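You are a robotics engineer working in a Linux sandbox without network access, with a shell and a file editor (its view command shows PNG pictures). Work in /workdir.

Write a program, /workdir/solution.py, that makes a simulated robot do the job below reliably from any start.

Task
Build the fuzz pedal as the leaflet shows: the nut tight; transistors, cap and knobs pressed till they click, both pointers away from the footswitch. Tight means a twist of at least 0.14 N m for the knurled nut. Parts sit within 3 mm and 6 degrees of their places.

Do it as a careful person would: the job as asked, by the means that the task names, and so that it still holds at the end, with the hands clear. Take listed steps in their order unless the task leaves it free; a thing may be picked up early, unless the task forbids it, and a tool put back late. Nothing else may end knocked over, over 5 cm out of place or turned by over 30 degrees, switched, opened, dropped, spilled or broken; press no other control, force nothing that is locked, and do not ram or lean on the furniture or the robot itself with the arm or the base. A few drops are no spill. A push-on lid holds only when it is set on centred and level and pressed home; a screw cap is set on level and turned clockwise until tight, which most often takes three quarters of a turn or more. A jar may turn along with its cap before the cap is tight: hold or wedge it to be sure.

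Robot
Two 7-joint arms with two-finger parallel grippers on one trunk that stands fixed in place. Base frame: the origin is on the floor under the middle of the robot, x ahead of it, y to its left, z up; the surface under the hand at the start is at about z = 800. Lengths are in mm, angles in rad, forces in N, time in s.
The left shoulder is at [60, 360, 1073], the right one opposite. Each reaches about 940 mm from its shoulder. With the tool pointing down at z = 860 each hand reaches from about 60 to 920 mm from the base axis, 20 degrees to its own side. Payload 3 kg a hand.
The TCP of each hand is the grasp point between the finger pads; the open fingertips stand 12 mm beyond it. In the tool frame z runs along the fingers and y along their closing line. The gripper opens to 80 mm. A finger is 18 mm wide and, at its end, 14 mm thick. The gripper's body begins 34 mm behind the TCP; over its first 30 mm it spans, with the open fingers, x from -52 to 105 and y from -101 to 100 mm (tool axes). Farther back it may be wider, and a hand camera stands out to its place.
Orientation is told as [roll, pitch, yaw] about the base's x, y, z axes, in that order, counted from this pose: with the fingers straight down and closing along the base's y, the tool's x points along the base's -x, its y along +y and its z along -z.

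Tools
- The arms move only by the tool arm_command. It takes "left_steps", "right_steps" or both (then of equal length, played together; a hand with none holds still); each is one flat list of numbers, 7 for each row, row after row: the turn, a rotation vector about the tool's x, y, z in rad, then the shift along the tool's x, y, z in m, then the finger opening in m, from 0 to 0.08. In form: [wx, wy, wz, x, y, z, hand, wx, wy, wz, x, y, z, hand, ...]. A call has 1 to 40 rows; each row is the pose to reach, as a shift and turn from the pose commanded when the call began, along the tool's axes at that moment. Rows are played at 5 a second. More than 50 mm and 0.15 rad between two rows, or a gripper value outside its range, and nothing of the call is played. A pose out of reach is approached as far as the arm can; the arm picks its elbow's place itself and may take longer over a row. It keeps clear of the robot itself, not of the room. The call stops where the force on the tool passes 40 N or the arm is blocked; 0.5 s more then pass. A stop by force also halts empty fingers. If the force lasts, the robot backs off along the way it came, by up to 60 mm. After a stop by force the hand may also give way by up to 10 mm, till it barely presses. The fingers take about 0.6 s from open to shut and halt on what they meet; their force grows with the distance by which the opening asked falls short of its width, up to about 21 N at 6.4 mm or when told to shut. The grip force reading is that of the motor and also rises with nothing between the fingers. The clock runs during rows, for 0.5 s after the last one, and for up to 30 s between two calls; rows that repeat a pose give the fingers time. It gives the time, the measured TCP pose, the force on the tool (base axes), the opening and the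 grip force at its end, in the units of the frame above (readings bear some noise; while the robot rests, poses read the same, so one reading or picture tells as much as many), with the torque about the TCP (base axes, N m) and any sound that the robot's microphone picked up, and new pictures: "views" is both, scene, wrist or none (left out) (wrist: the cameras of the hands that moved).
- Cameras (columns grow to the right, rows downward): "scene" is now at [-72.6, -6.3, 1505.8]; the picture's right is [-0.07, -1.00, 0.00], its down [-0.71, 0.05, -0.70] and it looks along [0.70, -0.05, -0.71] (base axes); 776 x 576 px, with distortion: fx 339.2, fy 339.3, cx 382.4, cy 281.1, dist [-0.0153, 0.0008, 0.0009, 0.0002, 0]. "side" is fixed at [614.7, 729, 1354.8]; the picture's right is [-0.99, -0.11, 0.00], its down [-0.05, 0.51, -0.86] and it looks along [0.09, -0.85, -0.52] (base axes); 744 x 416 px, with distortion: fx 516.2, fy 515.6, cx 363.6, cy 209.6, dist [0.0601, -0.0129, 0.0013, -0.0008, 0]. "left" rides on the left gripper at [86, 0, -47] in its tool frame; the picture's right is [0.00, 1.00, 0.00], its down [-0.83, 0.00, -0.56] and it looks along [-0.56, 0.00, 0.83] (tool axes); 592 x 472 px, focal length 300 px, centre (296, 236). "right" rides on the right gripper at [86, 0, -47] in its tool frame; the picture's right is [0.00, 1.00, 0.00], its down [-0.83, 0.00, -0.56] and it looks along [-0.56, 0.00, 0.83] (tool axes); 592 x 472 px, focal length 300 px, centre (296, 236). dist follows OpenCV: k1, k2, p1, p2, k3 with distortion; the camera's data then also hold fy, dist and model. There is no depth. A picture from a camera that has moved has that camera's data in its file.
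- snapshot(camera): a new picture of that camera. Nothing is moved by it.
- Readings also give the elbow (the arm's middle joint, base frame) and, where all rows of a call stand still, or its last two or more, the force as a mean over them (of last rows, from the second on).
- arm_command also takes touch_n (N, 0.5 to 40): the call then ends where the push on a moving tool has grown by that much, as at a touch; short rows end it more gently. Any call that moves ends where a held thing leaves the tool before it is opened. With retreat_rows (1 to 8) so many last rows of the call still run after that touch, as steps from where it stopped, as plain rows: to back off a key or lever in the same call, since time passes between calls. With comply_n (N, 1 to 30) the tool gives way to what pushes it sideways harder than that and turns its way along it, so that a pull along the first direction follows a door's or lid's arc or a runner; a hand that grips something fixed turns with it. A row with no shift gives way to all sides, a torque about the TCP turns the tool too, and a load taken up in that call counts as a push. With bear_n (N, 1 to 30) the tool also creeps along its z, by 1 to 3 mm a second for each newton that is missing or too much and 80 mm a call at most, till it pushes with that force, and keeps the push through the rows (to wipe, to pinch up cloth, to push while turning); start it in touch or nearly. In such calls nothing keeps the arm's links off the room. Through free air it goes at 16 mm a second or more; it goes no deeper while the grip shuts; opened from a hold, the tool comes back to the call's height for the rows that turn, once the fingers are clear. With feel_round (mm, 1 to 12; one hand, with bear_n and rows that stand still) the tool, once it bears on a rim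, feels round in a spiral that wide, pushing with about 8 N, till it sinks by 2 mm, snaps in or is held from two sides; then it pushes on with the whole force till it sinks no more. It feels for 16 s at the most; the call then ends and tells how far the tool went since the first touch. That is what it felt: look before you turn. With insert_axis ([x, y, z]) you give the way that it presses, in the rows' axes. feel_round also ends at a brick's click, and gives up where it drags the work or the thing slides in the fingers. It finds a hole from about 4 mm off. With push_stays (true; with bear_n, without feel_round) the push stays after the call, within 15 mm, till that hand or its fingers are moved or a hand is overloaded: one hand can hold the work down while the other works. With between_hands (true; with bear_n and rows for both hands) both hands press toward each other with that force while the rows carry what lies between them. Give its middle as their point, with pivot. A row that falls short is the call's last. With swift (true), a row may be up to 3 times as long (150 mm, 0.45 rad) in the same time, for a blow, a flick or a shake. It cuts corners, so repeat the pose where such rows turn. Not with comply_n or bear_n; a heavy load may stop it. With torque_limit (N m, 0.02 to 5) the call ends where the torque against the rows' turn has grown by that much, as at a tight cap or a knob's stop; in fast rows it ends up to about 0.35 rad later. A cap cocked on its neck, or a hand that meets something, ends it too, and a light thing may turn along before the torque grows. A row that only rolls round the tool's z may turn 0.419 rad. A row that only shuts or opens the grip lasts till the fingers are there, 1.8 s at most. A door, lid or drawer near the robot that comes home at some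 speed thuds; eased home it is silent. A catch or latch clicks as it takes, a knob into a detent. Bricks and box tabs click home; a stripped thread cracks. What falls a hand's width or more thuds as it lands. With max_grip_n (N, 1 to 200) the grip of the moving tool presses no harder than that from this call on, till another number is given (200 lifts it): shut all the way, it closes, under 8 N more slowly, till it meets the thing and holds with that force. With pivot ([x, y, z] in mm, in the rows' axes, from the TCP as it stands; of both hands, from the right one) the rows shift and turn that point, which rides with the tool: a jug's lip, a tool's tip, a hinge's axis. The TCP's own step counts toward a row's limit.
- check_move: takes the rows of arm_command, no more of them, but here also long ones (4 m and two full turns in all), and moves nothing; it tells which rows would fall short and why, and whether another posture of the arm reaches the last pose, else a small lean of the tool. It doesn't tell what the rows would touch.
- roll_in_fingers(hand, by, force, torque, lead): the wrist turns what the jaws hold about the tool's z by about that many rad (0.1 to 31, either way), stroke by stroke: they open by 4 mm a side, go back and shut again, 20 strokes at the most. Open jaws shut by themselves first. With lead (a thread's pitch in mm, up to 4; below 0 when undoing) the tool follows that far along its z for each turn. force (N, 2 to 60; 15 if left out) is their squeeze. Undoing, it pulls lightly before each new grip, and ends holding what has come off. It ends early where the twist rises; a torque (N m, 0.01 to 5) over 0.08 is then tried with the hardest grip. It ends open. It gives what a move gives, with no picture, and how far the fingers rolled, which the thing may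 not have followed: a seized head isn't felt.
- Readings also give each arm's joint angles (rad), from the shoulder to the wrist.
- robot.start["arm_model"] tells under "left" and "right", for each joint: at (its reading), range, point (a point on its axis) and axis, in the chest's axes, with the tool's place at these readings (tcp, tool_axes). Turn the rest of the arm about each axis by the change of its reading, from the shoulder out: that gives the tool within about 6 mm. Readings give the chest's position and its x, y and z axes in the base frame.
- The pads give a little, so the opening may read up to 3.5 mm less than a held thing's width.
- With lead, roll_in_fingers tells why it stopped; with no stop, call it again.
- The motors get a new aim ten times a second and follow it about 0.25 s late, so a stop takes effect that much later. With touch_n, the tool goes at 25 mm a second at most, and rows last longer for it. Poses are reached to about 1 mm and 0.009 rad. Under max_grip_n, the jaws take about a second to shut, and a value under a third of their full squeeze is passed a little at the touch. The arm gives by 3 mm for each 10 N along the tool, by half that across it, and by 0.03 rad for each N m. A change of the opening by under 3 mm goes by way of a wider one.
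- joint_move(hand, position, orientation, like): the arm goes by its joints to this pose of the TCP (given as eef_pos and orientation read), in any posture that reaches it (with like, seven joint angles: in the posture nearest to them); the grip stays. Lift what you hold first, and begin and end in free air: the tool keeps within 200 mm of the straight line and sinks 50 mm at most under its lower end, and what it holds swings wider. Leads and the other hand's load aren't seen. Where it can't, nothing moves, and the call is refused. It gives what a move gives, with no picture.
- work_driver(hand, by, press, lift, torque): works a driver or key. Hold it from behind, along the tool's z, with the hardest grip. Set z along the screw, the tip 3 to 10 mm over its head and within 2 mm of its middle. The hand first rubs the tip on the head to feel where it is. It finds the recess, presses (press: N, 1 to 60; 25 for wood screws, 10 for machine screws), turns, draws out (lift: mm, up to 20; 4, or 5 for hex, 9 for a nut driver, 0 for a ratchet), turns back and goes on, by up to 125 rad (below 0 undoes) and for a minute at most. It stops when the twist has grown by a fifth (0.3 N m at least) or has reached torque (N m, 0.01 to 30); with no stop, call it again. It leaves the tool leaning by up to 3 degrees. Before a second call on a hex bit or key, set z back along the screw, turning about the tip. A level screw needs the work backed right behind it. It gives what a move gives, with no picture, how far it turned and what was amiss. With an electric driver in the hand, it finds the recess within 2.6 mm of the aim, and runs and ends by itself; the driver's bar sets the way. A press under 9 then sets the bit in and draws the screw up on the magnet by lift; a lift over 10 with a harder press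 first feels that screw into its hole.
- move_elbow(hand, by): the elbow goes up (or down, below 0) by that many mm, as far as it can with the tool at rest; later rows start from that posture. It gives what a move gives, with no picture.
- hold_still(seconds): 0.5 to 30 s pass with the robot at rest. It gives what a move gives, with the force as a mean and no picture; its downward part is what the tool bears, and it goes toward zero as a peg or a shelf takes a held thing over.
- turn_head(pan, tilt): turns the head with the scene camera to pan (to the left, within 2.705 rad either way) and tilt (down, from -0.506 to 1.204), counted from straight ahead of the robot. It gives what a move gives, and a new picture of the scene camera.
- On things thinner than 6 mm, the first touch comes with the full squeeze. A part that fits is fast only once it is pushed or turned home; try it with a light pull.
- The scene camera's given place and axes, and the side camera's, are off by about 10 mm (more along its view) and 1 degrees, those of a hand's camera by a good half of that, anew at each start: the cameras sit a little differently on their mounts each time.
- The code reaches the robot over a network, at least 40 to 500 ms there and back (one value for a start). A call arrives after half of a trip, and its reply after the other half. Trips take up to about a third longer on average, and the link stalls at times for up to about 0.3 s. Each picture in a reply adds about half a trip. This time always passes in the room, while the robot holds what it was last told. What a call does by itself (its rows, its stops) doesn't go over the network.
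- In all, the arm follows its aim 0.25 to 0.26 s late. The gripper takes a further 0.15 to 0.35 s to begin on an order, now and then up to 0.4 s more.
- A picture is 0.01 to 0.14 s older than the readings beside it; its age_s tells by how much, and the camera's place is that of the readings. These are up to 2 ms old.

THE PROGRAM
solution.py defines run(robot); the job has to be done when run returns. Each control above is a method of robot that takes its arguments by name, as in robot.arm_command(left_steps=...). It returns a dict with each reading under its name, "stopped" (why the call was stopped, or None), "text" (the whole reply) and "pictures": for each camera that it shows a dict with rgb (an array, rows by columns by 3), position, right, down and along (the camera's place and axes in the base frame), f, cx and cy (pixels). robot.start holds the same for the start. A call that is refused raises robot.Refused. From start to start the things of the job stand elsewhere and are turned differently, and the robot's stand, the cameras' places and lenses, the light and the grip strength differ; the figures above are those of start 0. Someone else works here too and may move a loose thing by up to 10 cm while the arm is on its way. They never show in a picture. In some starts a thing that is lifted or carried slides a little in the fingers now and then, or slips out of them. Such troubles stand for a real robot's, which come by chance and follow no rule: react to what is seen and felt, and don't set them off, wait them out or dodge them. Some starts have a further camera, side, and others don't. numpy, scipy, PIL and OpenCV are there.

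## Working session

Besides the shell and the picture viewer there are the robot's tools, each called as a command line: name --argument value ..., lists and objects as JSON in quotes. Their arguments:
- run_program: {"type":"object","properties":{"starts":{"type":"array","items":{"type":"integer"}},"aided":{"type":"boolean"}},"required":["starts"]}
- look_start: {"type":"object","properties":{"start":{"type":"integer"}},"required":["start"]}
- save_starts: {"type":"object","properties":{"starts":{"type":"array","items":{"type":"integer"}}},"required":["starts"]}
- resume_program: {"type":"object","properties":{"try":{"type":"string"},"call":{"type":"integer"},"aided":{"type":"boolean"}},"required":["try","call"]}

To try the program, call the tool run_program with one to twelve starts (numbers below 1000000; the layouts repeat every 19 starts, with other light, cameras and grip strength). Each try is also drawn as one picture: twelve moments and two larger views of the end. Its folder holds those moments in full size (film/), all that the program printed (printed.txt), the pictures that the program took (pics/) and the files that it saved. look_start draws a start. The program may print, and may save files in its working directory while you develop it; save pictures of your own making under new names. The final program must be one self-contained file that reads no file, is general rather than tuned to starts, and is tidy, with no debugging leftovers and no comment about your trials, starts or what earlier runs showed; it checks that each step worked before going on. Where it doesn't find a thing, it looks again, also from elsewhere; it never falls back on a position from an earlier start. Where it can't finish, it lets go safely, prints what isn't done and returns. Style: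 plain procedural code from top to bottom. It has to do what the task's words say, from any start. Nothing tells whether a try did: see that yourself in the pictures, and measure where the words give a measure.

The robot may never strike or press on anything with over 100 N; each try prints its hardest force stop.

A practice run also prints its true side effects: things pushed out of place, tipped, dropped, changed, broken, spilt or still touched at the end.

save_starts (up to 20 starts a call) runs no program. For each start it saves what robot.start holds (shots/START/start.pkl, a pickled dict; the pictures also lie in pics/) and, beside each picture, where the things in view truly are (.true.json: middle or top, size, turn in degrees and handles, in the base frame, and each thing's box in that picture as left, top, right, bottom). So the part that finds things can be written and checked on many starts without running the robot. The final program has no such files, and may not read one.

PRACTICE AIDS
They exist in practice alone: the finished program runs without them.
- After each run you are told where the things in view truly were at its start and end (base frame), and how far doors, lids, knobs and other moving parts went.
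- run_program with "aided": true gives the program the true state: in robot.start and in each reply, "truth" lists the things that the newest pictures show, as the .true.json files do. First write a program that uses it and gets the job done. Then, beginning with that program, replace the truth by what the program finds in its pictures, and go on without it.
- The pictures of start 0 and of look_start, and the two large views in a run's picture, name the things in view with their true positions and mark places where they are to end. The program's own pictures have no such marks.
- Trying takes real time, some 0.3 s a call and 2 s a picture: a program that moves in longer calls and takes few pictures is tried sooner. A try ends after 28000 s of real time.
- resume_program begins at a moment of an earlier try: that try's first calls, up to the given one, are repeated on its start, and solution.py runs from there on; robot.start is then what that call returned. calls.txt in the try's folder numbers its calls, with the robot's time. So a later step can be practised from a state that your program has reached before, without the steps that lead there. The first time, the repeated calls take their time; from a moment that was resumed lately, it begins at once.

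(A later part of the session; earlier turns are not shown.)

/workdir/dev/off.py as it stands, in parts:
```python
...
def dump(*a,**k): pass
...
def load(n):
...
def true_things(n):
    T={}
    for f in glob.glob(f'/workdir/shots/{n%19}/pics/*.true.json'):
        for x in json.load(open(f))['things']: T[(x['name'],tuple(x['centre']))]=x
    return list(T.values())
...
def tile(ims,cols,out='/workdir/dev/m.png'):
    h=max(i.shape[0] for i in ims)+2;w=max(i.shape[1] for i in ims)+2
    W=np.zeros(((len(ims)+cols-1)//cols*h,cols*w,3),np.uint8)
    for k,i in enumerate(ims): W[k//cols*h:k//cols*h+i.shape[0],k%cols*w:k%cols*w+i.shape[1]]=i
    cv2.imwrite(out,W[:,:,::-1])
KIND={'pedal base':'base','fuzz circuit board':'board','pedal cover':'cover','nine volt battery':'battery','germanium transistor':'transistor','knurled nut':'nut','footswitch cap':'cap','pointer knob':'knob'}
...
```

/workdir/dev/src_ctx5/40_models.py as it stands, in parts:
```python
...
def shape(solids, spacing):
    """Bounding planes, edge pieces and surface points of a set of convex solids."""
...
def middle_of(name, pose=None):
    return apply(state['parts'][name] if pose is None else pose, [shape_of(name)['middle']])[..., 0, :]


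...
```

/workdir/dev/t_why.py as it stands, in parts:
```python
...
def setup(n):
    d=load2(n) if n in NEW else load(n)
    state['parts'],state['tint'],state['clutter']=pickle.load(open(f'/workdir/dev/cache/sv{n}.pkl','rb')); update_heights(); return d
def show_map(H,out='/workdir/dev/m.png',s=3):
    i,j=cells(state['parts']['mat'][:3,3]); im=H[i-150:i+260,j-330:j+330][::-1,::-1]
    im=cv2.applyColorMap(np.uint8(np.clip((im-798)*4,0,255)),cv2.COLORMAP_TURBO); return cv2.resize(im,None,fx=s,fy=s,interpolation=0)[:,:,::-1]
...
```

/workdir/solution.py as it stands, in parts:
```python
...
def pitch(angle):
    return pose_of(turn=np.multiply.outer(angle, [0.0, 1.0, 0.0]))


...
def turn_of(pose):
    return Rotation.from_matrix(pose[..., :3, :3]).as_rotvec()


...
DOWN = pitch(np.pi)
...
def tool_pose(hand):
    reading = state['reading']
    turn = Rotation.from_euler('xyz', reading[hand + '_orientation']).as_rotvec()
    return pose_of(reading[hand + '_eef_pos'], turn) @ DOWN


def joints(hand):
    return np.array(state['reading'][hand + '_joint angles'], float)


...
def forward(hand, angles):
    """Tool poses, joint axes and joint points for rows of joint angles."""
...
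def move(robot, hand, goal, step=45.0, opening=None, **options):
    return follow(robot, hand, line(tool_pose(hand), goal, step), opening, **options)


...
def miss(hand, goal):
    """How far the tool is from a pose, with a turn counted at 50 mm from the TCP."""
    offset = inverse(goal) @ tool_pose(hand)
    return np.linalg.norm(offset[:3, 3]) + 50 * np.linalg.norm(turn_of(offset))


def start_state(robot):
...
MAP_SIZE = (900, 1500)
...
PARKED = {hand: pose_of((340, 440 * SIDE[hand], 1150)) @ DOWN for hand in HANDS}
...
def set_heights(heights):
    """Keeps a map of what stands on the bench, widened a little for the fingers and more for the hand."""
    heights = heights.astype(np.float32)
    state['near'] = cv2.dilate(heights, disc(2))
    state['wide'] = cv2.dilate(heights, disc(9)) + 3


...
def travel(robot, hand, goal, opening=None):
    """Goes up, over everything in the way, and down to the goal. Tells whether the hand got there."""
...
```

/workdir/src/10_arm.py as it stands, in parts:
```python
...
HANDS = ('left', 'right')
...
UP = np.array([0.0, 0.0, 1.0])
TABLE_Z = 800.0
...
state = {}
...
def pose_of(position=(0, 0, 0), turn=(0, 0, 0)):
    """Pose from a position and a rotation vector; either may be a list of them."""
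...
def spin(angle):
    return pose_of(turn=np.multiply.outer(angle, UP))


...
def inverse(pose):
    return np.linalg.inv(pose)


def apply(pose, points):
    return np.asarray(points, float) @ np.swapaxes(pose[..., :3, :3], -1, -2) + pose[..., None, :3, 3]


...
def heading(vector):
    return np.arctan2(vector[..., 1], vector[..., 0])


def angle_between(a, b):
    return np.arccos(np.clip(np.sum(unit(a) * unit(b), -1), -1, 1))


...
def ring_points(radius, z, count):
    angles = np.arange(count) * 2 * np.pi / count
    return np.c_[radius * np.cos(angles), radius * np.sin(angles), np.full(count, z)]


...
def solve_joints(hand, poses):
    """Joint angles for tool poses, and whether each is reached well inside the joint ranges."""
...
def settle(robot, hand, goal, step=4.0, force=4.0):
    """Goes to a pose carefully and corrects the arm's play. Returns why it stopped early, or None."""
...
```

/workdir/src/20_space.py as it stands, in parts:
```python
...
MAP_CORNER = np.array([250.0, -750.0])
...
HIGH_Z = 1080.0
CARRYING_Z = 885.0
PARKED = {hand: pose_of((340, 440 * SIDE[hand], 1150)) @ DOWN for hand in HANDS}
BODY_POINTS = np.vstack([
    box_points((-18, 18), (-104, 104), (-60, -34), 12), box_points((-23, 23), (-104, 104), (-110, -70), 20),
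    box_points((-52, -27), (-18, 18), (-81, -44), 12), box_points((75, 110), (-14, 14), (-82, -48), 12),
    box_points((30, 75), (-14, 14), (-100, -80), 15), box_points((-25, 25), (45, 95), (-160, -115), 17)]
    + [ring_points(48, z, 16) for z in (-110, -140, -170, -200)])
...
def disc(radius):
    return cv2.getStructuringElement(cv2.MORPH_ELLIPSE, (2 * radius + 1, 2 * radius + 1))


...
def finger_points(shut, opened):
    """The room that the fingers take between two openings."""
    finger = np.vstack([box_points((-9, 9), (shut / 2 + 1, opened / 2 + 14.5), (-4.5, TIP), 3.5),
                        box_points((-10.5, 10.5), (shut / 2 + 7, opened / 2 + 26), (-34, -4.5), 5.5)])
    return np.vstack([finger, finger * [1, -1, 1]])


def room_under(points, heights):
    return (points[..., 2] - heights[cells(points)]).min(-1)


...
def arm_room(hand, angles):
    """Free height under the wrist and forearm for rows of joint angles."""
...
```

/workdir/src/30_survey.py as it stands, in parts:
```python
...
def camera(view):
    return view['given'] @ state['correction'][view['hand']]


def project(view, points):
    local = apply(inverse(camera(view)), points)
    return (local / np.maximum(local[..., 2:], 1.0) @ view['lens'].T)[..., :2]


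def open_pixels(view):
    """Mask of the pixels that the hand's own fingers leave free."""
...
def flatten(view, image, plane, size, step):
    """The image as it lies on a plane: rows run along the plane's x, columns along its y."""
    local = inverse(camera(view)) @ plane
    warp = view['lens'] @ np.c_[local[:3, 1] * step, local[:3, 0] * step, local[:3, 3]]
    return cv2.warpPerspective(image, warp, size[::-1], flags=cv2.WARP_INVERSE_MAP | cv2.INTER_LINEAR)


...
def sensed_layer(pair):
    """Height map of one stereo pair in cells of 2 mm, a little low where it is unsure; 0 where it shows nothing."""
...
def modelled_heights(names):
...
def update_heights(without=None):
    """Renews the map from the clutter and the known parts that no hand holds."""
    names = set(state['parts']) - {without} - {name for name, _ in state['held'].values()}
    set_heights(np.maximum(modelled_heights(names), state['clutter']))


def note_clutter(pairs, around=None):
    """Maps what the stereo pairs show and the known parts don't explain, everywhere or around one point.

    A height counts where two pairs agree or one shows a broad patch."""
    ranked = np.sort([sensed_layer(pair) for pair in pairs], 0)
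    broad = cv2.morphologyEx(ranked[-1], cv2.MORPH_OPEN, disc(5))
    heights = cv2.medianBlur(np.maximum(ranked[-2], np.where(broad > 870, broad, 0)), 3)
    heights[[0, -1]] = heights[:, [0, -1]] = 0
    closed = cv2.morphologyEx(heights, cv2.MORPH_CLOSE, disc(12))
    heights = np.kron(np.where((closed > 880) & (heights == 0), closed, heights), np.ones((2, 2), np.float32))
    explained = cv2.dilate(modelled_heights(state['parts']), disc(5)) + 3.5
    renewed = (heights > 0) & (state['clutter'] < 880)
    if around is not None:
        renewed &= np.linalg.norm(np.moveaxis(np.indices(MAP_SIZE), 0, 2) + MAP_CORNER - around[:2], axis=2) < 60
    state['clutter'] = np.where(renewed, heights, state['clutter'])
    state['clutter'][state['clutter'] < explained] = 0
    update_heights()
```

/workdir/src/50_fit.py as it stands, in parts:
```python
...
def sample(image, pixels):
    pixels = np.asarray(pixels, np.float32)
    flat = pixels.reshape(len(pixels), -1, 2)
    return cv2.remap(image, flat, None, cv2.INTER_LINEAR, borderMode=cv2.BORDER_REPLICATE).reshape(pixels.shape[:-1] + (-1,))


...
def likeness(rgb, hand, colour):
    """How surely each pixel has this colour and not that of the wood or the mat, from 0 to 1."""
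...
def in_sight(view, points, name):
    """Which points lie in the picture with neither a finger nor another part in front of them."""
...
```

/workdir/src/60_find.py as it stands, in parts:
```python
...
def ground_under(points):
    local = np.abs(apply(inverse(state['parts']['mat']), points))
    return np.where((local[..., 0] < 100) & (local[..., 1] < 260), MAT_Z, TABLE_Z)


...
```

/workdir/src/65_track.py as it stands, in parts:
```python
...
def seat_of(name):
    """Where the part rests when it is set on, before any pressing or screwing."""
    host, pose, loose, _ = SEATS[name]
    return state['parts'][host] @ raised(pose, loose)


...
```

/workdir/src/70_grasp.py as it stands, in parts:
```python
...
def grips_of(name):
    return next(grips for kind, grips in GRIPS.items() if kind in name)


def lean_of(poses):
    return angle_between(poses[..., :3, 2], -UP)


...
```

View /workdir/dev/m.png

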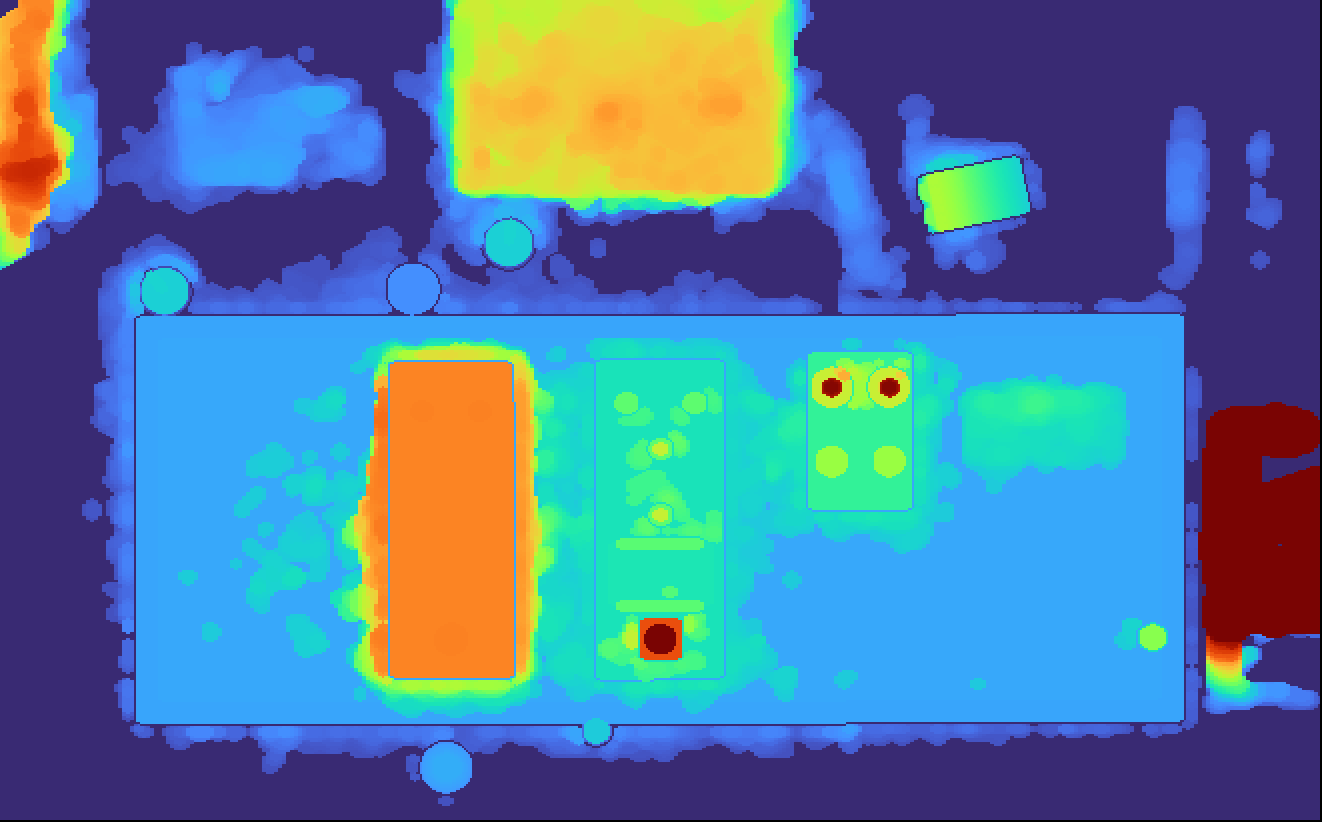

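```bash
cd /workdir; python3 - <<'E'
f='/workdir/src/30_survey.py'
s=open(f).read(); i=s.index('def note_clutter(')
s=s[:i]+'''def bare_ground(views, places):
    """Which places on the ground show the colour of the bare mat or bench in at least two pictures."""
    votes = np.zeros(places.shape[:2])
    for view in views:
        pixels = project(view, places)
        near = (sample(open_pixels(view), pixels)[..., 0] > 250) & (np.linalg.norm(places - camera(view)[:3, 3], axis=2) < 380)
        colours = sample(view['rgb'], pixels)[near]
        votes[near] += likeness(colours, view['hand'], 'wood') + likeness(colours, view['hand'], 'teal') * (places[near, 2] > TABLE_Z) > 0.6
    return votes >= 2


def note_clutter(pairs, around=None):
    """Maps what the stereo pairs show besides the known parts, everywhere or around one point.

    A height counts where two pairs agree or one shows a broad patch, unless the bare ground is seen there."""
    ranked = np.sort([sensed_layer(pair) for pair in pairs], 0)
    broad = cv2.morphologyEx(ranked[-1], cv2.MORPH_OPEN, disc(5))
    heights = cv2.medianBlur(np.maximum(ranked[-2], np.where(broad > TALL_Z, broad, 0)), 3)
    heights[[0, -1]] = heights[:, [0, -1]] = 0
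    closed = cv2.morphologyEx(heights, cv2.MORPH_CLOSE, disc(12))
    heights = np.where((closed > TALL_Z) & (heights == 0), closed, heights)
    places = np.dstack([2 * np.moveaxis(np.indices(heights.shape), 0, 2) + MAP_CORNER + 0.5, heights])
    places[..., 2] = ground_under(places)
    known = state['clutter'][::2, ::2]
    renewed = (heights > 0) & (known < TALL_Z)
    if around is not None:
        renewed &= np.linalg.norm(places[..., :2] - around[:2], axis=2) < 60
    heights = np.where(renewed, heights, known)
    low = heights < np.where(places[..., 2] > TABLE_Z, TALL_Z, TABLE_Z + 25)
    modelled = cv2.dilate(modelled_heights(set(state['parts']) - {'mat'}), disc(4))[::2, ::2]
    heights[(low & bare_ground(sum(pairs, []), places)) | (heights < places[..., 2] + 3.5)] = 0
    heights[(modelled > TABLE_Z) & (heights < TALL_Z + 10)] = 0
    heights = np.where(low, cv2.morphologyEx(heights, cv2.MORPH_OPEN, disc(1)), heights)
    state['clutter'] = np.kron(heights, np.ones((2, 2), np.float32))
    update_heights()
'''
open(f,'w').write(s)
f='/workdir/src/20_space.py'
s=open(f).read().replace("CARRYING_Z = 885.0\n","TALL_Z = 875.0\nCARRYING_Z = 885.0\n"); open(f,'w').write(s)
E
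cat > dev/t_map2.py <<'E'
_a=__import__('sys').argv; _n=[int(x) for x in _a[1:]]; del _a[1:]
exec(open('/workdir/dev/t_why.py').read())
ims=[]
for n in _n:
    d=setup(n); state['clutter'][:]=0; t0=time.time(); note_clutter(d['high']+d['low']); print(time.time()-t0)
    pickle.dump((state['parts'],state['tint'],state['clutter']),open(f'/workdir/dev/cache/sv{n}.pkl','wb'))
    ims.append(show_map(state['near'],s=1.3))
tile(ims,2)
E
OMP_NUM_THREADS=1 python3 dev/t_map2.py 95 97 128 132
```

```text
7.787745952606201
8.310389518737793
9.47202754020691
10.095646858215332
```

View /workdir/dev/m.png

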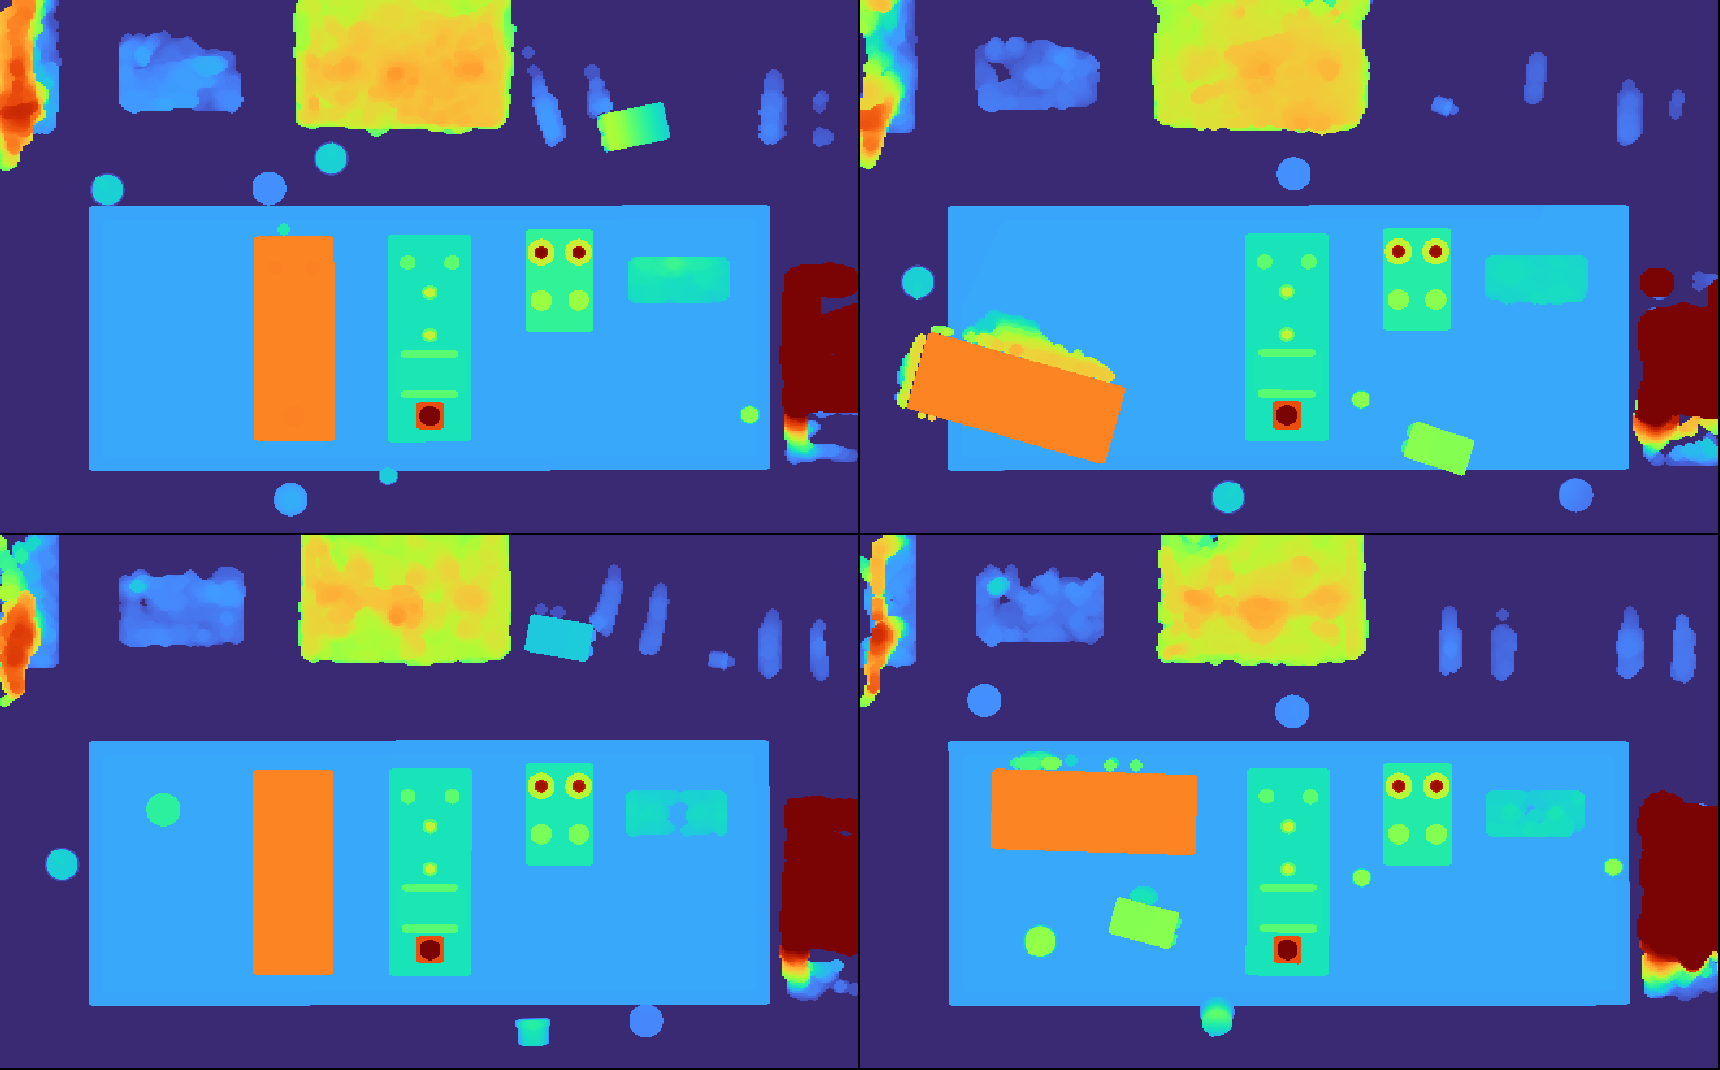

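```bash
cd /workdir; export OMP_NUM_THREADS=1; timeout 570 python3 dev/t_plan.py 95 97 3 99 100 101 102 105 > dev/o1.txt &  timeout 570 python3 dev/t_plan.py 128 132 107 109 110 111 113 > dev/o2.txt; wait; cat dev/o1.txt dev/o2.txt
```

```text
95(L0) 0s | boa seat r c0.1 w48 l10 | tra seat r c0.7 w9 l20 | tra seat l c1.0 w9 l10 | bat t18 rest r c3.6 w26 l8 | cov seat l c0.0 w58 l0 | nut seat l c0.6 w22 l0 7s | cap seat l c0.1 w22 l0 | cre seat l c0.7 w20 l0 | blu seat l c1.5 w20 l10 6s
97(L2) 0s | boa seat r c0.4 w48 l0 | tra seat r c0.2 w9 l0 | tra t95 NONE | bat seat r c0.8 w48 l10 | cov NONE | nut NONE 16s | cap(err 4) t174 NONE 6s | cre seat r c0.8 w20 l10 3s | blu rest l c3.7 w20 l0 7s
3(L3) 38s | boa seat l c0.3 w48 l0 | tra seat l c0.1 w9 l0 | tra seat l c0.6 w9 l10 | bat t28 rest r c5.1 w48 l28 | cov seat l c0.0 w58 l0 | nut seat l c0.5 w22 l0 4s | cap seat l c0.1 w22 l0 | cre seat l c0.5 w20 l10 | blu seat l c0.4 w20 l10
99(L4) 62s | boa rest r c4.3 w48 l10 3s | tra rest r c5.7 w9 l50 8s | tra seat r c0.7 w9 l0 | bat t16 NONE 5s | cov seat l c0.1 w58 l10 | nut NONE 14s | cap(err 3) t175 rest r c9.9 w22 l45 | cre seat l c1.6 w20 l30 4s | blu t91 rest l c4.3 w20 l21
100(L5) 70s | boa seat l c0.2 w48 l0 | tra seat l c0.5 w9 l0 | tra seat l c0.1 w9 l0 | bat t27 rest r c3.8 w48 l9 | cov NONE | nut seat l c0.5 w22 l0 4s | cap t175 NONE 5s | cre seat l c0.4 w20 l0 | blu seat l c0.4 w20 l0
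101(L6) 62s | boa seat r c0.1 w48 l10 | tra seat l c0.1 w9 l0 | tra seat l c0.2 w9 l0 | bat rest r c3.7 w26 l0 | cov seat l c0.0 w58 l0 | nut seat l c0.9 w22 l0 7s | cap(err 3) t177 rest l c9.3 w22 l27 | cre t96 rest l c5.0 w20 l6 | blu t34 rest l c4.1 w20 l11 4s
102(L7) 81s | boa seat r c0.1 w48 l10 | tra seat l c0.1 w9 l0 | tra seat r c0.2 w9 l0 | bat seat r c0.8 w48 l10 | cov seat l c0.0 w58 l0 | nut t40 rest l c4.2 w22 l0 8s | cap seat r c0.7 w22 l20 4s | cre seat l c0.3 w20 l0 | blu t38 rest l c3.9 w20 l10 3s
128(L14) 0s | boa seat r c0.4 w48 l0 | tra(err 3) t93 NONE | tra(err 4) t92 NONE | bat NONE 3s | cov seat l c0.0 w58 l0 | nut seat l c0.5 w22 l0 6s | cap(err 4) t179 rest r c10.8 w22 l19 5s | cre seat l c0.3 w20 l0 | blu t96 rest r c4.4 w20 l26
132(L18) 0s | boa rest r c4.3 w48 l10 | tra seat r c0.3 w9 l10 | tra NONE 3s | bat rest l c4.2 w48 l30 | cov seat l c0.1 w58 l10 | nut seat l c1.2 w22 l20 9s | cap t179 NONE 7s | cre seat l c0.8 w20 l10 6s | blu t36 rest r c3.8 w20 l16 4s
107(L12) 47s | boa seat r c0.2 w48 l0 | tra seat l c1.7 w9 l20 3s | tra(err 88) t97 NONE | bat t90 rest l c4.5 w48 l30 | cov seat l c0.0 w58 l0 | nut seat r c0.9 w22 l10 5s | cap(err 3) t173 NONE 4s | cre seat r c0.5 w20 l0 | blu seat r c1.8 w20 l20
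109(L14) 43s | boa seat r c0.4 w48 l0 | tra t96 NONE | tra seat l c0.1 w9 l0 | bat NONE 3s | cov seat l c0.0 w58 l0 | nut seat l c0.5 w22 l0 6s | cap seat l c0.6 w22 l0 4s | cre seat l c0.4 w20 l0 | blu t96 rest r c4.4 w20 l26
110(L15) 45s | boa seat r c0.4 w48 l0 | tra seat l c0.8 w9 l20 | tra seat l c1.6 w9 l30 4s | bat t17 NONE 4s | cov NONE | nut seat l c0.5 w22 l0 7s | cap t134 rest l c7.7 w22 l4 | cre seat l c0.3 w20 l0 | blu t96 NONE
111(L16) 46s | boa seat r c0.2 w48 l0 | tra seat r c0.2 w9 l0 | tra NONE 7s | bat rest r c4.4 w26 l20 | cov seat l c0.0 w58 l0 | nut seat l c0.5 w22 l0 4s | cap seat l c0.1 w22 l0 | cre seat l c0.5 w20 l10 4s | blu seat l c1.0 w20 l10 7s
113(L18) 49s | boa rest r c4.3 w48 l10 | tra seat r c0.3 w9 l10 | tra NONE | bat rest l c4.2 w48 l30 | cov seat l c0.1 w58 l10 | nut seat l c1.2 w22 l20 7s | cap NONE 12s | cre seat l c0.8 w20 l10 4s | blu t40 rest r c3.9 w20 l20 3s
```

```bash
cd /workdir; cat > dev/t_why2.py <<'E'
_a=__import__('sys').argv; _n=_a[1:]; del _a[1:]
exec(open('/workdir/dev/t_why.py').read())
for a in _n:
    n,name=a.split(':'); setup(int(n)); name=[k for k in SEATS if k.startswith(name[:3]) and (not name[-1].isdigit() or k[-1]==name[-1])][0]
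    for k in SEATS:
        if k==name: break
        state['parts'][k]=seat_of(k)
    update_heights(without=name); P=state['parts'][name]
    print(a,middle_of(name).round(),'mat',apply(inverse(state['parts']['mat']),[middle_of(name)])[0].round(),'z',P[:3,2].round(2),'x',P[:3,0].round(2))
    for way in grips_of(name):
        turns=np.arange(way['sides'])*2*np.pi/way['sides']+(way['sides']>2)*heading(P[2,:3])
        T=(P@way['frame']@spin(turns)[:,None]@way['poses']).reshape(-1,4,4); T=T[(lean_of(T)<1)&(np.abs(T[:,2,1])<.4)]
        if not len(T): continue
        T=T[np.random.default_rng(0).permutation(len(T))[:3000]]
        f=room_under(apply(T,finger_points(way['span'],way['span']+6)),state['near']); b=room_under(apply(T,BODY_POINTS),state['wide'])
        g=(f>.8)&(b>.8); o=f"   w{way['span']} n{len(T)} fing {np.sum(f>.8)} (max {f.max():.1f}) body {np.sum(b>.8)} both {g.sum()}"
        for h in HANDS:
            if g.any():
                q,ok=solve_joints(h,T[g]); r=arm_room(h,q); o+=f" {h[0]}: ik {ok.sum()} arm {(ok&(r>0)).sum()}"+(f" (max {r[ok].max():.0f})" if ok.any() else '')
        print(o)
E
OMP_NUM_THREADS=1 python3 dev/t_why2.py 97:tra2 97:cov 97:nut 99:bat 99:nut 100:cov 128:tra1 128:tra2 128:bat 132:tra2 110:bat 110:cov 110:blu 111:tra2 113:cap 113:boa
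```

```text
97:tra2 [ 942. -172.  804.] mat [ 178. -121.   -8.] z [ 0.34  0.94 -0.09] x [-0.91  0.35  0.22]
   w9.2 n456 fing 4 (max 1.5) body 135 both 4 l: ik 0 arm 0 r: ik 0 arm 0
   w16 n1768 fing 0 (max 0.6) body 0 both 0
97:cov [718. 158. 829.] mat [-46. 209.  17.] z [-0.  0.  1.] x [ 0.28  0.96 -0.  ]
   w58.2 n1854 fing 0 (max -2.8) body 1419 both 0
97:nut [890. -56. 805.] mat [126.  -4.  -7.] z [ 0. -0.  1.] x [ 1.   -0.07 -0.  ]
   w21.5 n3000 fing 126 (max 4.7) body 48 both 30 l: ik 0 arm 0 r: ik 0 arm 0
99:bat [ 880. -195.  816.] mat [ 116. -196.    4.] z [0.27 0.   0.96] x [-0.86  0.45  0.24]
   w48.3 n1798 fing 310 (max 5.5) body 769 both 177 l: ik 0 arm 0 r: ik 0 arm 0
   w25.6 n1998 fing 802 (max 9.0) body 378 both 208 l: ik 0 arm 0 r: ik 0 arm 0
99:nut [887.  -5. 805.] mat [123.  -6.  -7.] z [ 0. -0.  1.] x [0.2  0.98 0.  ]
   w21.5 n3000 fing 134 (max 4.8) body 70 both 35 l: ik 0 arm 0 r: ik 0 arm 0
100:cov [ 569. -107.  829.] mat [ -96. -157.   17.] z [0. 0. 1.] x [ 0.09 -1.    0.  ]
   w58.2 n1854 fing 0 (max -2.6) body 1059 both 0
128:tra1 [ 877. -175.  803.] mat [ 163. -226.   -9.] z [ 0.15  0.99 -0.05] x [ 0.97 -0.16 -0.19]
   w9.2 n456 fing 0 (max -4.4) body 185 both 0
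   w16 n1768 fing 0 (max -4.9) body 885 both 0
128:tra2 [ 878. -175.  802.] mat [ 163. -226.  -10.] z [ 0.16  0.99 -0.03] x [ 0.58 -0.12 -0.8 ]
   w9.2 n456 fing 0 (max 0.4) body 185 both 0
   w16 n1962 fing 0 (max 0.6) body 874 both 0
128:bat [894. -51. 808.] mat [ 180. -102.   -4.] z [-0.  0.  1.] x [-0.18 -0.98  0.  ]
   w48.3 n1798 fing 0 (max -26.0) body 450 both 0
   w25.6 n1826 fing 266 (max 4.9) body 741 both 202 l: ik 0 arm 0 r: ik 0 arm 0
132:tra2 [ 768. -251.  820.] mat [   4. -250.    8.] z [-0.  0.  1.] x [ 1. -0.  0.]
   w9.2 n3000 fing 520 (max 12.4) body 0 both 0
110:bat [918. -83. 816.] mat [ 204. -131.    4.] z [-0.1   0.27  0.96] x [-0.37 -0.9   0.22]
   w48.3 n1798 fing 0 (max -1.7) body 0 both 0
   w25.6 n1826 fing 584 (max 8.2) body 829 both 333 l: ik 0 arm 0 r: ik 0 arm 0
110:cov [814. 205. 829.] mat [ 97. 156.  17.] z [0. 0. 1.] x [ 0.12  0.99 -0.  ]
   w58.2 n1854 fing 0 (max 0.6) body 1224 both 0
110:blu [830.  14. 810.] mat [115. -34.  -2.] z [ 0.98  0.16 -0.1 ] x [-0.1   0.03 -0.99]
   w19.8 n882 fing 124 (max 8.6) body 153 both 60 l: ik 0 arm 0 r: ik 0 arm 0
   w16.8 n2048 fing 0 (max 0.2) body 16 both 0
111:tra2 [ 825. -271.  808.] mat [ 110. -222.   -4.] z [0. 0. 1.] x [-0.97  0.26  0.  ]
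   w9.2 n3000 fing 252 (max 12.5) body 973 both 176 l: ik 0 arm 0 r: ik 32 arm 0 (max -85)
113:cap [888.  -4. 806.] mat [124.  -2.  -6.] z [0. 0. 1.] x [ 1.   -0.05 -0.  ]
   w22 n3000 fing 103 (max 4.7) body 30 both 19 l: ik 0 arm 0 r: ik 0 arm 0
113:boa [ 809. -100.  840.] mat [ 45. -99.  28.] z [0. 0. 1.] x [ 1. -0. -0.]
   w48.2 n1808 fing 676 (max 8.3) body 1276 both 569 l: ik 31 arm 31 (max 47) r: ik 325 arm 325 (max 63)
```

```bash
cd /workdir; cat > dev/t_far.py <<'E'
exec(open('/workdir/dev/off.py').read())
for n in range(19):
    T=true_things(n); b=[t['centre'] for t in T if t['name']=='pedal base'][0]; o=f'{n} base({b[0]:.0f},{b[1]:.0f}) n{sum(t["name"] in KIND for t in T)}:'
    for t in T:
        if t['name'] in KIND:
            c=np.array(t['centre']); d=[np.hypot(c[0]-60,c[1]-s*360) for s in (1,-1)]; r=c[:2]-b[:2]
            if min(d)>815 or r[1]<-200: o+=f" | {KIND[t['name']][:4]} ({r[0]:.0f},{r[1]:.0f}) L{d[0]:.0f} R{d[1]:.0f}"+(f" t{t['tilt']}" if t['tilt'] else '')
    print(o)
E
python3 dev/t_far.py; python3 -c "
import pickle;s=pickle.load(open('/workdir/shots/2/start.pkl','rb'));print(s['arm_model']['right']['range'],s['chest position'])
s=pickle.load(open('/workdir/shots/4/start.pkl','rb'));print(s['chest position'],s['chest axes'])"; grep -o '"layout.*\|robot.*stand.*' runs/027_start128/printed.txt | head -3
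```

```text
0 base(615,0) n10: | tran (-59,-246) L783 R509
1 base(715,-50) n10: | cap (134,35) L874 R861
2 base(765,-50) n10: | tran (177,-122) L1030 R902 t94 | nut (125,-6) L928 R884 | cap (-121,-222) L861 R591
3 base(715,100) n10: | batt (148,-118) L888 R873 t30 | tran (142,24) L831 R932
4 base(765,0) n10: | batt (116,-195) L991 R837 t17 | tran (83,-242) L992 R797 | nut (123,-6) L905 R900 | cap (-16,-211) L895 R705 | knob (125,152) L856 R975
5 base(665,50) n10: | batt (170,-157) L905 R815 t27
6 base(665,-50) n10: | cap (-93,-208) L803 R522
7 base(615,-100) n10: | batt (124,-206) L951 R681 | cap (46,-246) L927 R601
8 base(715,-100) n10: | nut (130,0) L910 R827 | knob (142,147) L856 R895
9 base(715,0) n10: | tran (-54,-235) L846 R614 | nut (136,128) L824 R929
10 base(715,-100) n10: | tran (15,-211) L948 R672 | nut (135,28) L900 R841 | knob (113,139) L832 R865 t46
11 base(615,-50) n10: | batt (-27,-229) L829 R534
12 base(715,-50) n10: | tran (131,84) L851 R879 | tran (132,-218) L1007 R792 | nut (129,-56) L912 R824 | cap (-117,-227) L834 R544
13 base(665,0) n10: | batt (-73,-235) L798 R546
14 base(715,50) n10: | batt (181,-100) L931 R892 | tran (162,-225) L977 R838 t95
15 base(715,50) n10: | batt (204,-132) L966 R903 t17 | tran (-33,-231) L824 R647 | tran (15,-232) L862 R693 | knob (115,-36) L844 R856 t95
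16 base(715,-50) n10: | batt (-58,-234) L878 R602 | tran (110,-221) L992 R770
17 base(615,-50) n10:
18 base(765,0) n10: | tran (4,-250) L935 R717 | nut (132,233) L847 R1026 | cap (123,-3) L904 R902
[[-2.86234, 2.86234], [-1.72788, 1.72788], [-2.86234, 2.86234], [0.10472, 3.03687], [-2.86234, 2.86234], [-0.57596, 3.12414], [-3.64774, 2.07694]] [-0.2, 0.1, 1073.1]
[-0.2, -0.1, 1073.0] [[1.0, -0.0002, 0.0], [0.0002, 1.0, 0.0], [0.0, 0.0, 1.0]]
```

```bash
cd /workdir; cat > dev/t_hard.py <<'E'
_a=__import__('sys').argv; _n=_a[1:]; del _a[1:]
exec(open('/workdir/dev/t_why.py').read())
ims=[]
for a in _n:
    n,name=a.split(':'); d=setup(int(n)); name=[k for k in SEATS if k.startswith(name[:3]) and (not name[-1].isdigit() or k[-1]==name[-1])][0]
    c=middle_of(name); vs=sum(d['high']+d['low'],[])
    v=min(vs,key=lambda v:np.linalg.norm(camera(v)[:3,3]-c)*(1+angle_between(camera(v)[:3,3]-c,UP))/(in_sight(v,c+ring_points(50,0,8),name).mean()**2+.01))
    im=flatten(v,v['rgb'],pose_of(c+[100,100,0])@spin(np.pi),(440,440),200/440); im=(255*(im/255.)**.7).astype(np.uint8)
    cv2.putText(im,a,(4,16),0,.6,(255,255,255),2); cv2.circle(im,(220,220),3,(255,0,255),1); ims.append(im)
tile(ims,4)
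E
OMP_NUM_THREADS=1 python3 dev/t_hard.py 97:tra2 97:nut 99:bat 128:tra1 128:bat 110:bat 110:blu 3:bat
```

```text
(no output)
```

View /workdir/dev/m.png

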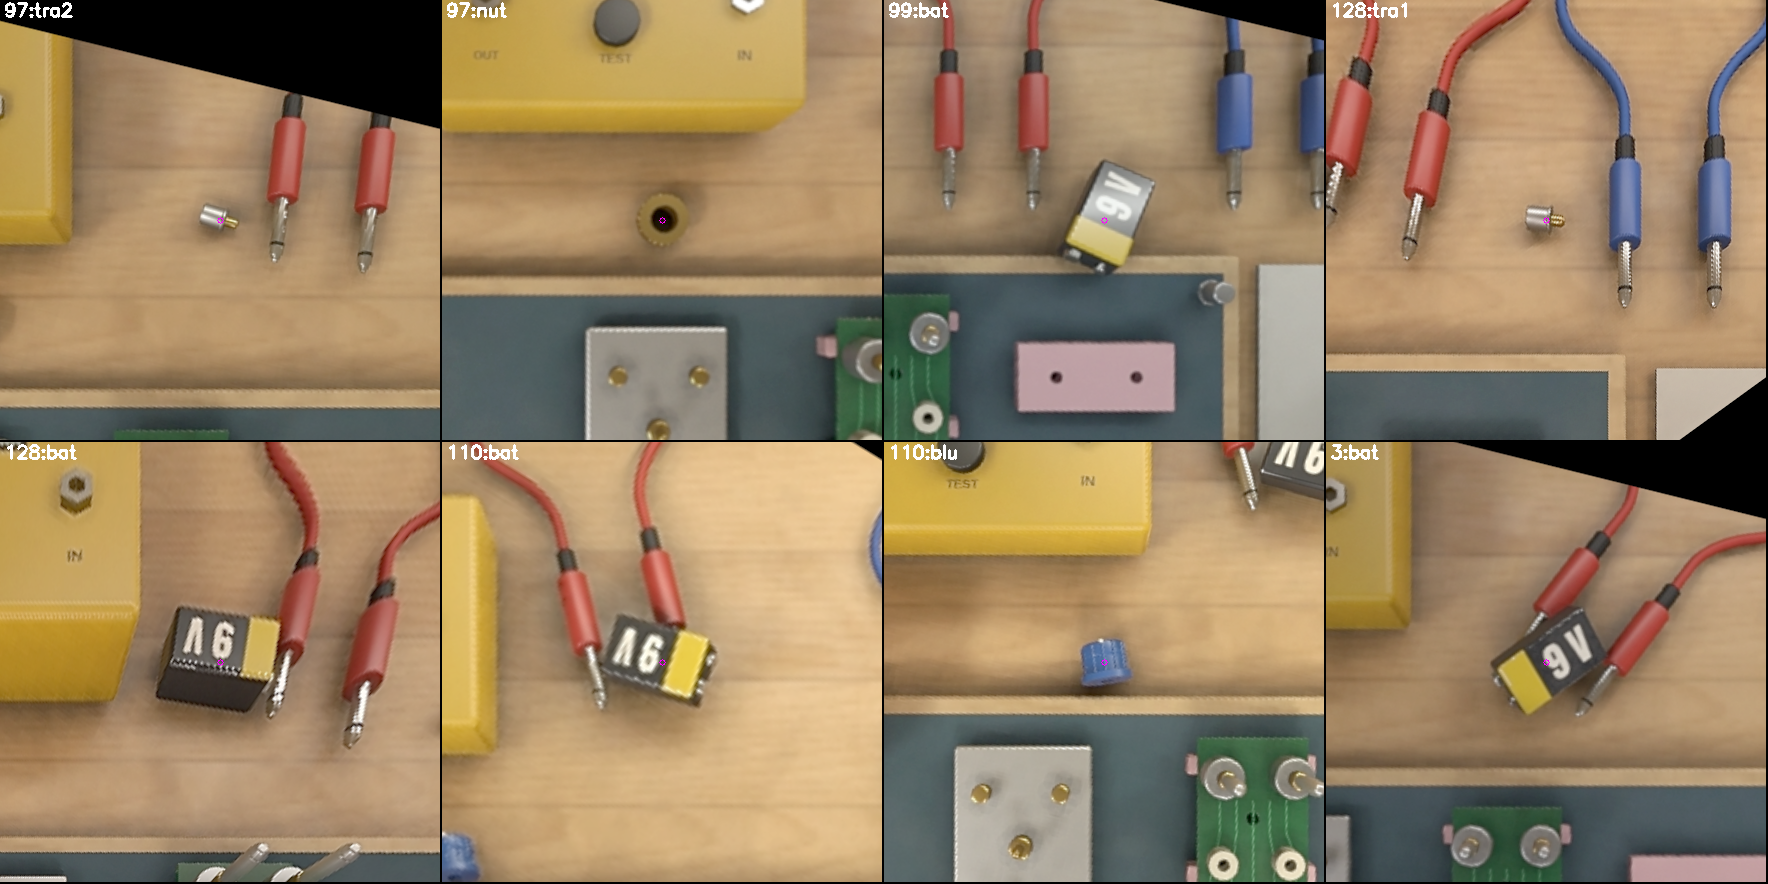

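```bash
cd /workdir; cat > dev/dbg.py <<'E'


import pickle, time, os
KIND={'pedal base':'base','fuzz circuit board':'board','pedal cover':'cover','nine volt battery':'battery','germanium transistor':'transistor','knurled nut':'nut','footswitch cap':'cap','pointer knob':'knob'}
_T0=time.time(); _N=[0]
def log(*a):
    with open('log.txt','a') as f: print(int(state['reading']['time_s']),*a,file=f)
def dump(kind,**k):
    _N[0]+=1
    def slim(x):
        if isinstance(x,list): return [slim(y) for y in x]
        if isinstance(x,dict) and 'rgb' in x: return {**{a:b for a,b in x.items() if a not in('rgb','layer','features')},'jpg':cv2.imencode('.jpg',x['rgb'][:,:,::-1],[1,97])[1]}
        return x
    st={a:b for a,b in state.items() if a not in('near','wide','reading','clutter','doubts','solid')}
    st['clutter']=np.uint16(state['clutter'][::2,::2]*10); st['reading']={a:b for a,b in state['reading'].items() if a!='pictures'}
    import gzip
    with gzip.open(f"d{_N[0]:03d}_{kind}_{k.get('name','').replace(' ','')}.pkl",'wb',1) as f: pickle.dump({'state':st,**{a:slim(b) for a,b in k.items()}},f)
    log('   dump',_N[0],kind,'real',int(time.time()-_T0))
def truth(name):
    t=state['reading'].get('truth')
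    if not t: return ''
    t=[x for x in (t['things'] if isinstance(t,dict) else t) if KIND.get(x['name'],'#') in name]
    if not t: return 'TRUE unseen'
    c=middle_of(name) if name in state['parts'] else np.zeros(3); x=min(t,key=lambda x:np.linalg.norm(c-x['centre']))
    return f"TRUE {x['centre']} y{x['yaw']:.0f} t{x['tilt']}"
E
cat > dev/main_x.py <<'E'

def run(robot):
    start_state(robot); set_heights(np.full(MAP_SIZE,960.)); h='right'
    travel(robot,'left',PARKED['left'])
    move(robot,h,pose_of((650,-100,1130))@DOWN)
    az=0.62; S=np.array([60,-360,0.]); d=np.array([np.cos(az),np.sin(az),0])
    R=spin(az)@pitch(-0.7)@spin(np.pi)@DOWN
    travel(robot,h,pose_of(S+800*d+[0,0,1000])@R)
    for r in (860,900,915,920,924,927,930,935,920,927):
        P=pose_of(S+r*d+[0,0,900])@R
        st=inverse(tool_pose(h))@P
        c=robot.check_move(right_steps=np.r_[turn_of(st),st[:3,3]/1000,0.08].tolist())['text']
        t=state['reading']['time_s']; s=move(robot,h,P,10); m1=miss(h,P); s2=settle(robot,h,P)
        q,ok=solve_joints(h,P[None]); T,_,pts=forward(h,joints(h)[None]); Tq,_,pq=forward(h,q)
        print(r,s,s2,'miss',round(m1,1),round(miss(h,P),1),'dt',round(state['reading']['time_s']-t,1),'q',joints(h).round(2),'mine',q[0].round(2),'res',np.linalg.norm(Tq[0,:3,3]-P[:3,3]).round(1),'fk',(T[0,:3,3]-tool_pose(h)[:3,3]).round(1),'SW',np.linalg.norm(pts[0,5]-pts[0,1]).round(1),'|',c[:110].replace('\n',' '))
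E
cat > dev/mk.sh <<'E'
#!/bin/bash
cd /workdir; cat src/[0-8]*.py dev/dbg.py "${@:-src/90_main.py}" > solution.py; python3 -c "import ast;ast.parse(open('solution.py').read())"
E
dev/mk.sh dev/main_x.py
```

```text
(no output)
```

run_program --starts '[4]' --aided true

```text
start 4: the program ran to its end; ended at 60 s after 63 calls; force stops 0; side effects: none; picture: runs/029_start4/film.png
truly, at the start (base frame, mm): fuzz circuit board middle [809.0, -100.0, 840.0], turned -90.0 degrees; nine volt battery middle [881.0, -195.0, 816.0], turned -28.0 degrees; pedal cover middle [765.0, 105.0, 829.0], turned -90.0 degrees; germanium transistor middle [656.0, -50.0, 808.0], turned -18.0 degrees; germanium transistor middle [848.0, -242.0, 820.0], turned 42.0 degrees; knurled nut middle [888.0, -6.0, 805.0], turned -90.0 degrees; footswitch cap middle [749.0, -211.0, 818.0], turned 115.0 degrees; pointer knob middle [890.0, 152.0, 808.0], turned -23.0 degrees; pointer knob middle [642.0, 81.0, 810.0], turned 95.0 degrees; fuzz pedal leaflet middle [765.0, -485.0, 933.0], turned -90.0 degrees; pedal base middle [765.0, 0.0, 846.0], turned -90.0 degrees; pedal work board middle [765.0, 0.0, 810.0], turned -90.0 degrees; jack plug middle [918.0, -260.0, 807.0], turned -90.0 degrees; jack plug middle [918.0, -300.0, 807.0], turned -90.0 degrees; jack plug middle [918.0, -165.0, 807.0], turned -90.0 degrees
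truly, at the end (base frame, mm): fuzz circuit board middle [809.0, -100.0, 840.0], turned -90.0 degrees; nine volt battery middle [881.0, -195.0, 816.0], turned -28.0 degrees; pedal cover middle [765.0, 105.0, 829.0], turned -90.0 degrees; germanium transistor middle [656.0, -50.0, 808.0], turned -18.0 degrees; germanium transistor middle [848.0, -242.0, 820.0], turned 42.0 degrees; knurled nut middle [888.0, -6.0, 805.0], turned -90.0 degrees; footswitch cap middle [749.0, -211.0, 818.0], turned 115.0 degrees; pointer knob middle [890.0, 152.0, 808.0], turned -23.0 degrees; pointer knob middle [642.0, 81.0, 810.0], turned 95.0 degrees; hook-up wire middle [910.0, 189.0, 802.0], turned -90.0 degrees; pedal circuit board middle [965.0, 190.0, 810.0], turned -90.0 degrees; pedal base middle [765.0, 0.0, 846.0], turned -90.0 degrees; pedal work board middle [765.0, 0.0, 810.0], turned -90.0 degrees; cable tester out socket middle [972.0, 70.0, 841.0], turned to 0.0 degrees (shut 0.0, open 30.0); cable tester test button middle [962.0, 20.0, 842.0], slid to -0.0 (shut 0.0, open 3.0); soldering iron middle [1015.0, 320.0, 848.0], turned -90.0 degrees
truly, parts that move: cable tester in socket turns from 0 (shut) to 30 (open) degrees: 0 at the start, 0 to 0 on the way, 0 at the end; cable tester test button slides from 0 (shut) to 3 (open) mm: -0 at the start, -0 to -0 on the way, -0 at the end; cable tester out socket turns from 0 (shut) to 30 (open) degrees: 0 at the start, 0 to 0 on the way, 0 at the end
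.27  1.08  0.48  1.19 -0.91  0.33 -2.62] mine [ 0.52  0.99  0.12  1.26 -0.28  0.2  -2.96] res 0.0 fk [ 0.2 -1.  -0.3] SW 673.1 | every row is in reach
900 None None miss 1.4 1.0 dt 4.8 q [ 0.34  1.27  0.56  0.85 -0.82  0.46 -2.8 ] mine [ 0.54  1.19  0.14  0.89 -0.23  0.37 -3.03] res 0.0 fk [-0.3 -0.   0.2] SW 706.7 | every row is in reach
915 None None miss 1.0 1.2 dt 4.6 q [ 0.45  1.42  0.54  0.53 -0.69  0.57 -2.96] mine [ 0.57  1.36  0.13  0.58 -0.17  0.51 -3.09] res 0.0 fk [ 0.1 -0.2  0.1] SW 719.1 | every row is in reach
920 None None miss 4.5 4.3 dt 6.3 q [ 0.56  1.4   0.17  0.5  -0.22  0.55 -3.08] mine [ 0.59  1.41  0.1   0.55 -0.13  0.56 -3.11] res 50.0 fk [-0.3 -0.4 -1.1] SW 719.3 | right hand would fall short: row 1 (row 1: the arm is stretched; short by 4.0 mm and 0.0 rad; no clear posture
924 None None miss 8.0 7.8 dt 4.0 q [ 0.59  1.4   0.09  0.5  -0.12  0.55 -3.11] mine [ 0.6   1.43  0.09  0.55 -0.11  0.58 -3.12] res 75.0 fk [-0.2  0.3  1.5] SW 719.3 | right hand would fall short: row 1 (row 1: the arm is stretched; short by 8.0 mm and 0.0 rad; no clear posture
927 None None miss 10.9 10.7 dt 3.9 q [ 0.6   1.42  0.06  0.45 -0.08  0.57 -3.12] mine [ 0.6   1.44  0.09  0.55 -0.11  0.59 -3.12] res 82.7 fk [-0.3 -0.  -0.3] SW 719.4 | right hand would fall short: row 1 (row 1: the arm is stretched; short by 10.0 mm and 0.0 rad; no clear postur
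930 None None miss 13.7 13.9 dt 4.0 q [ 0.61  1.41  0.05  0.48 -0.05  0.56 -3.14] mine [ 0.61  1.53  0.1   0.55 -0.11  0.66 -3.13] res 185.7 fk [-0.2  0.2  0.9] SW 719.4 | right hand would fall short: row 1 (row 1: the arm is stretched; short by 14.0 mm and 0.0 rad; no clear postur
935 None None miss 18.9 18.8 dt 4.0 q [ 0.61  1.42  0.03  0.45 -0.03  0.57 -3.14] mine [ 0.57  1.23  0.09  0.78 -0.13  0.45 -3.1 ] res 29.9 fk [-0.6  0.3 -0.2] SW 719.4 | right hand would fall short: row 1 (row 1: the arm is stretched; short by 18.0 mm and 0.0 rad; no clear postur
920 None None miss 3.8 3.8 dt 4.0 q [ 0.62  1.41  0.02  0.48 -0.02  0.55 -3.13] mine [ 0.59  1.41  0.1   0.55 -0.13  0.56 -3.11] res 50.0 fk [-0.5  0.3 -0.6] SW 719.4 | right hand would fall short: row 1 (row 1: the arm is stretched; short by 4.0 mm and 0.0 rad; no clear posture
927 None None miss 10.9 11.0 dt 4.0 q [ 0.62  1.41  0.01  0.48 -0.    0.55 -3.15] mine [ 0.6   1.44  0.09  0.55 -0.11  0.59 -3.12] res 82.7 fk [ 0.5 -1.  -0.6] SW 719.4 | right hand would fall short: row 1 (row 1: the arm is stretched; short by 11.0 mm and 0.0 rad; no clear postur
```

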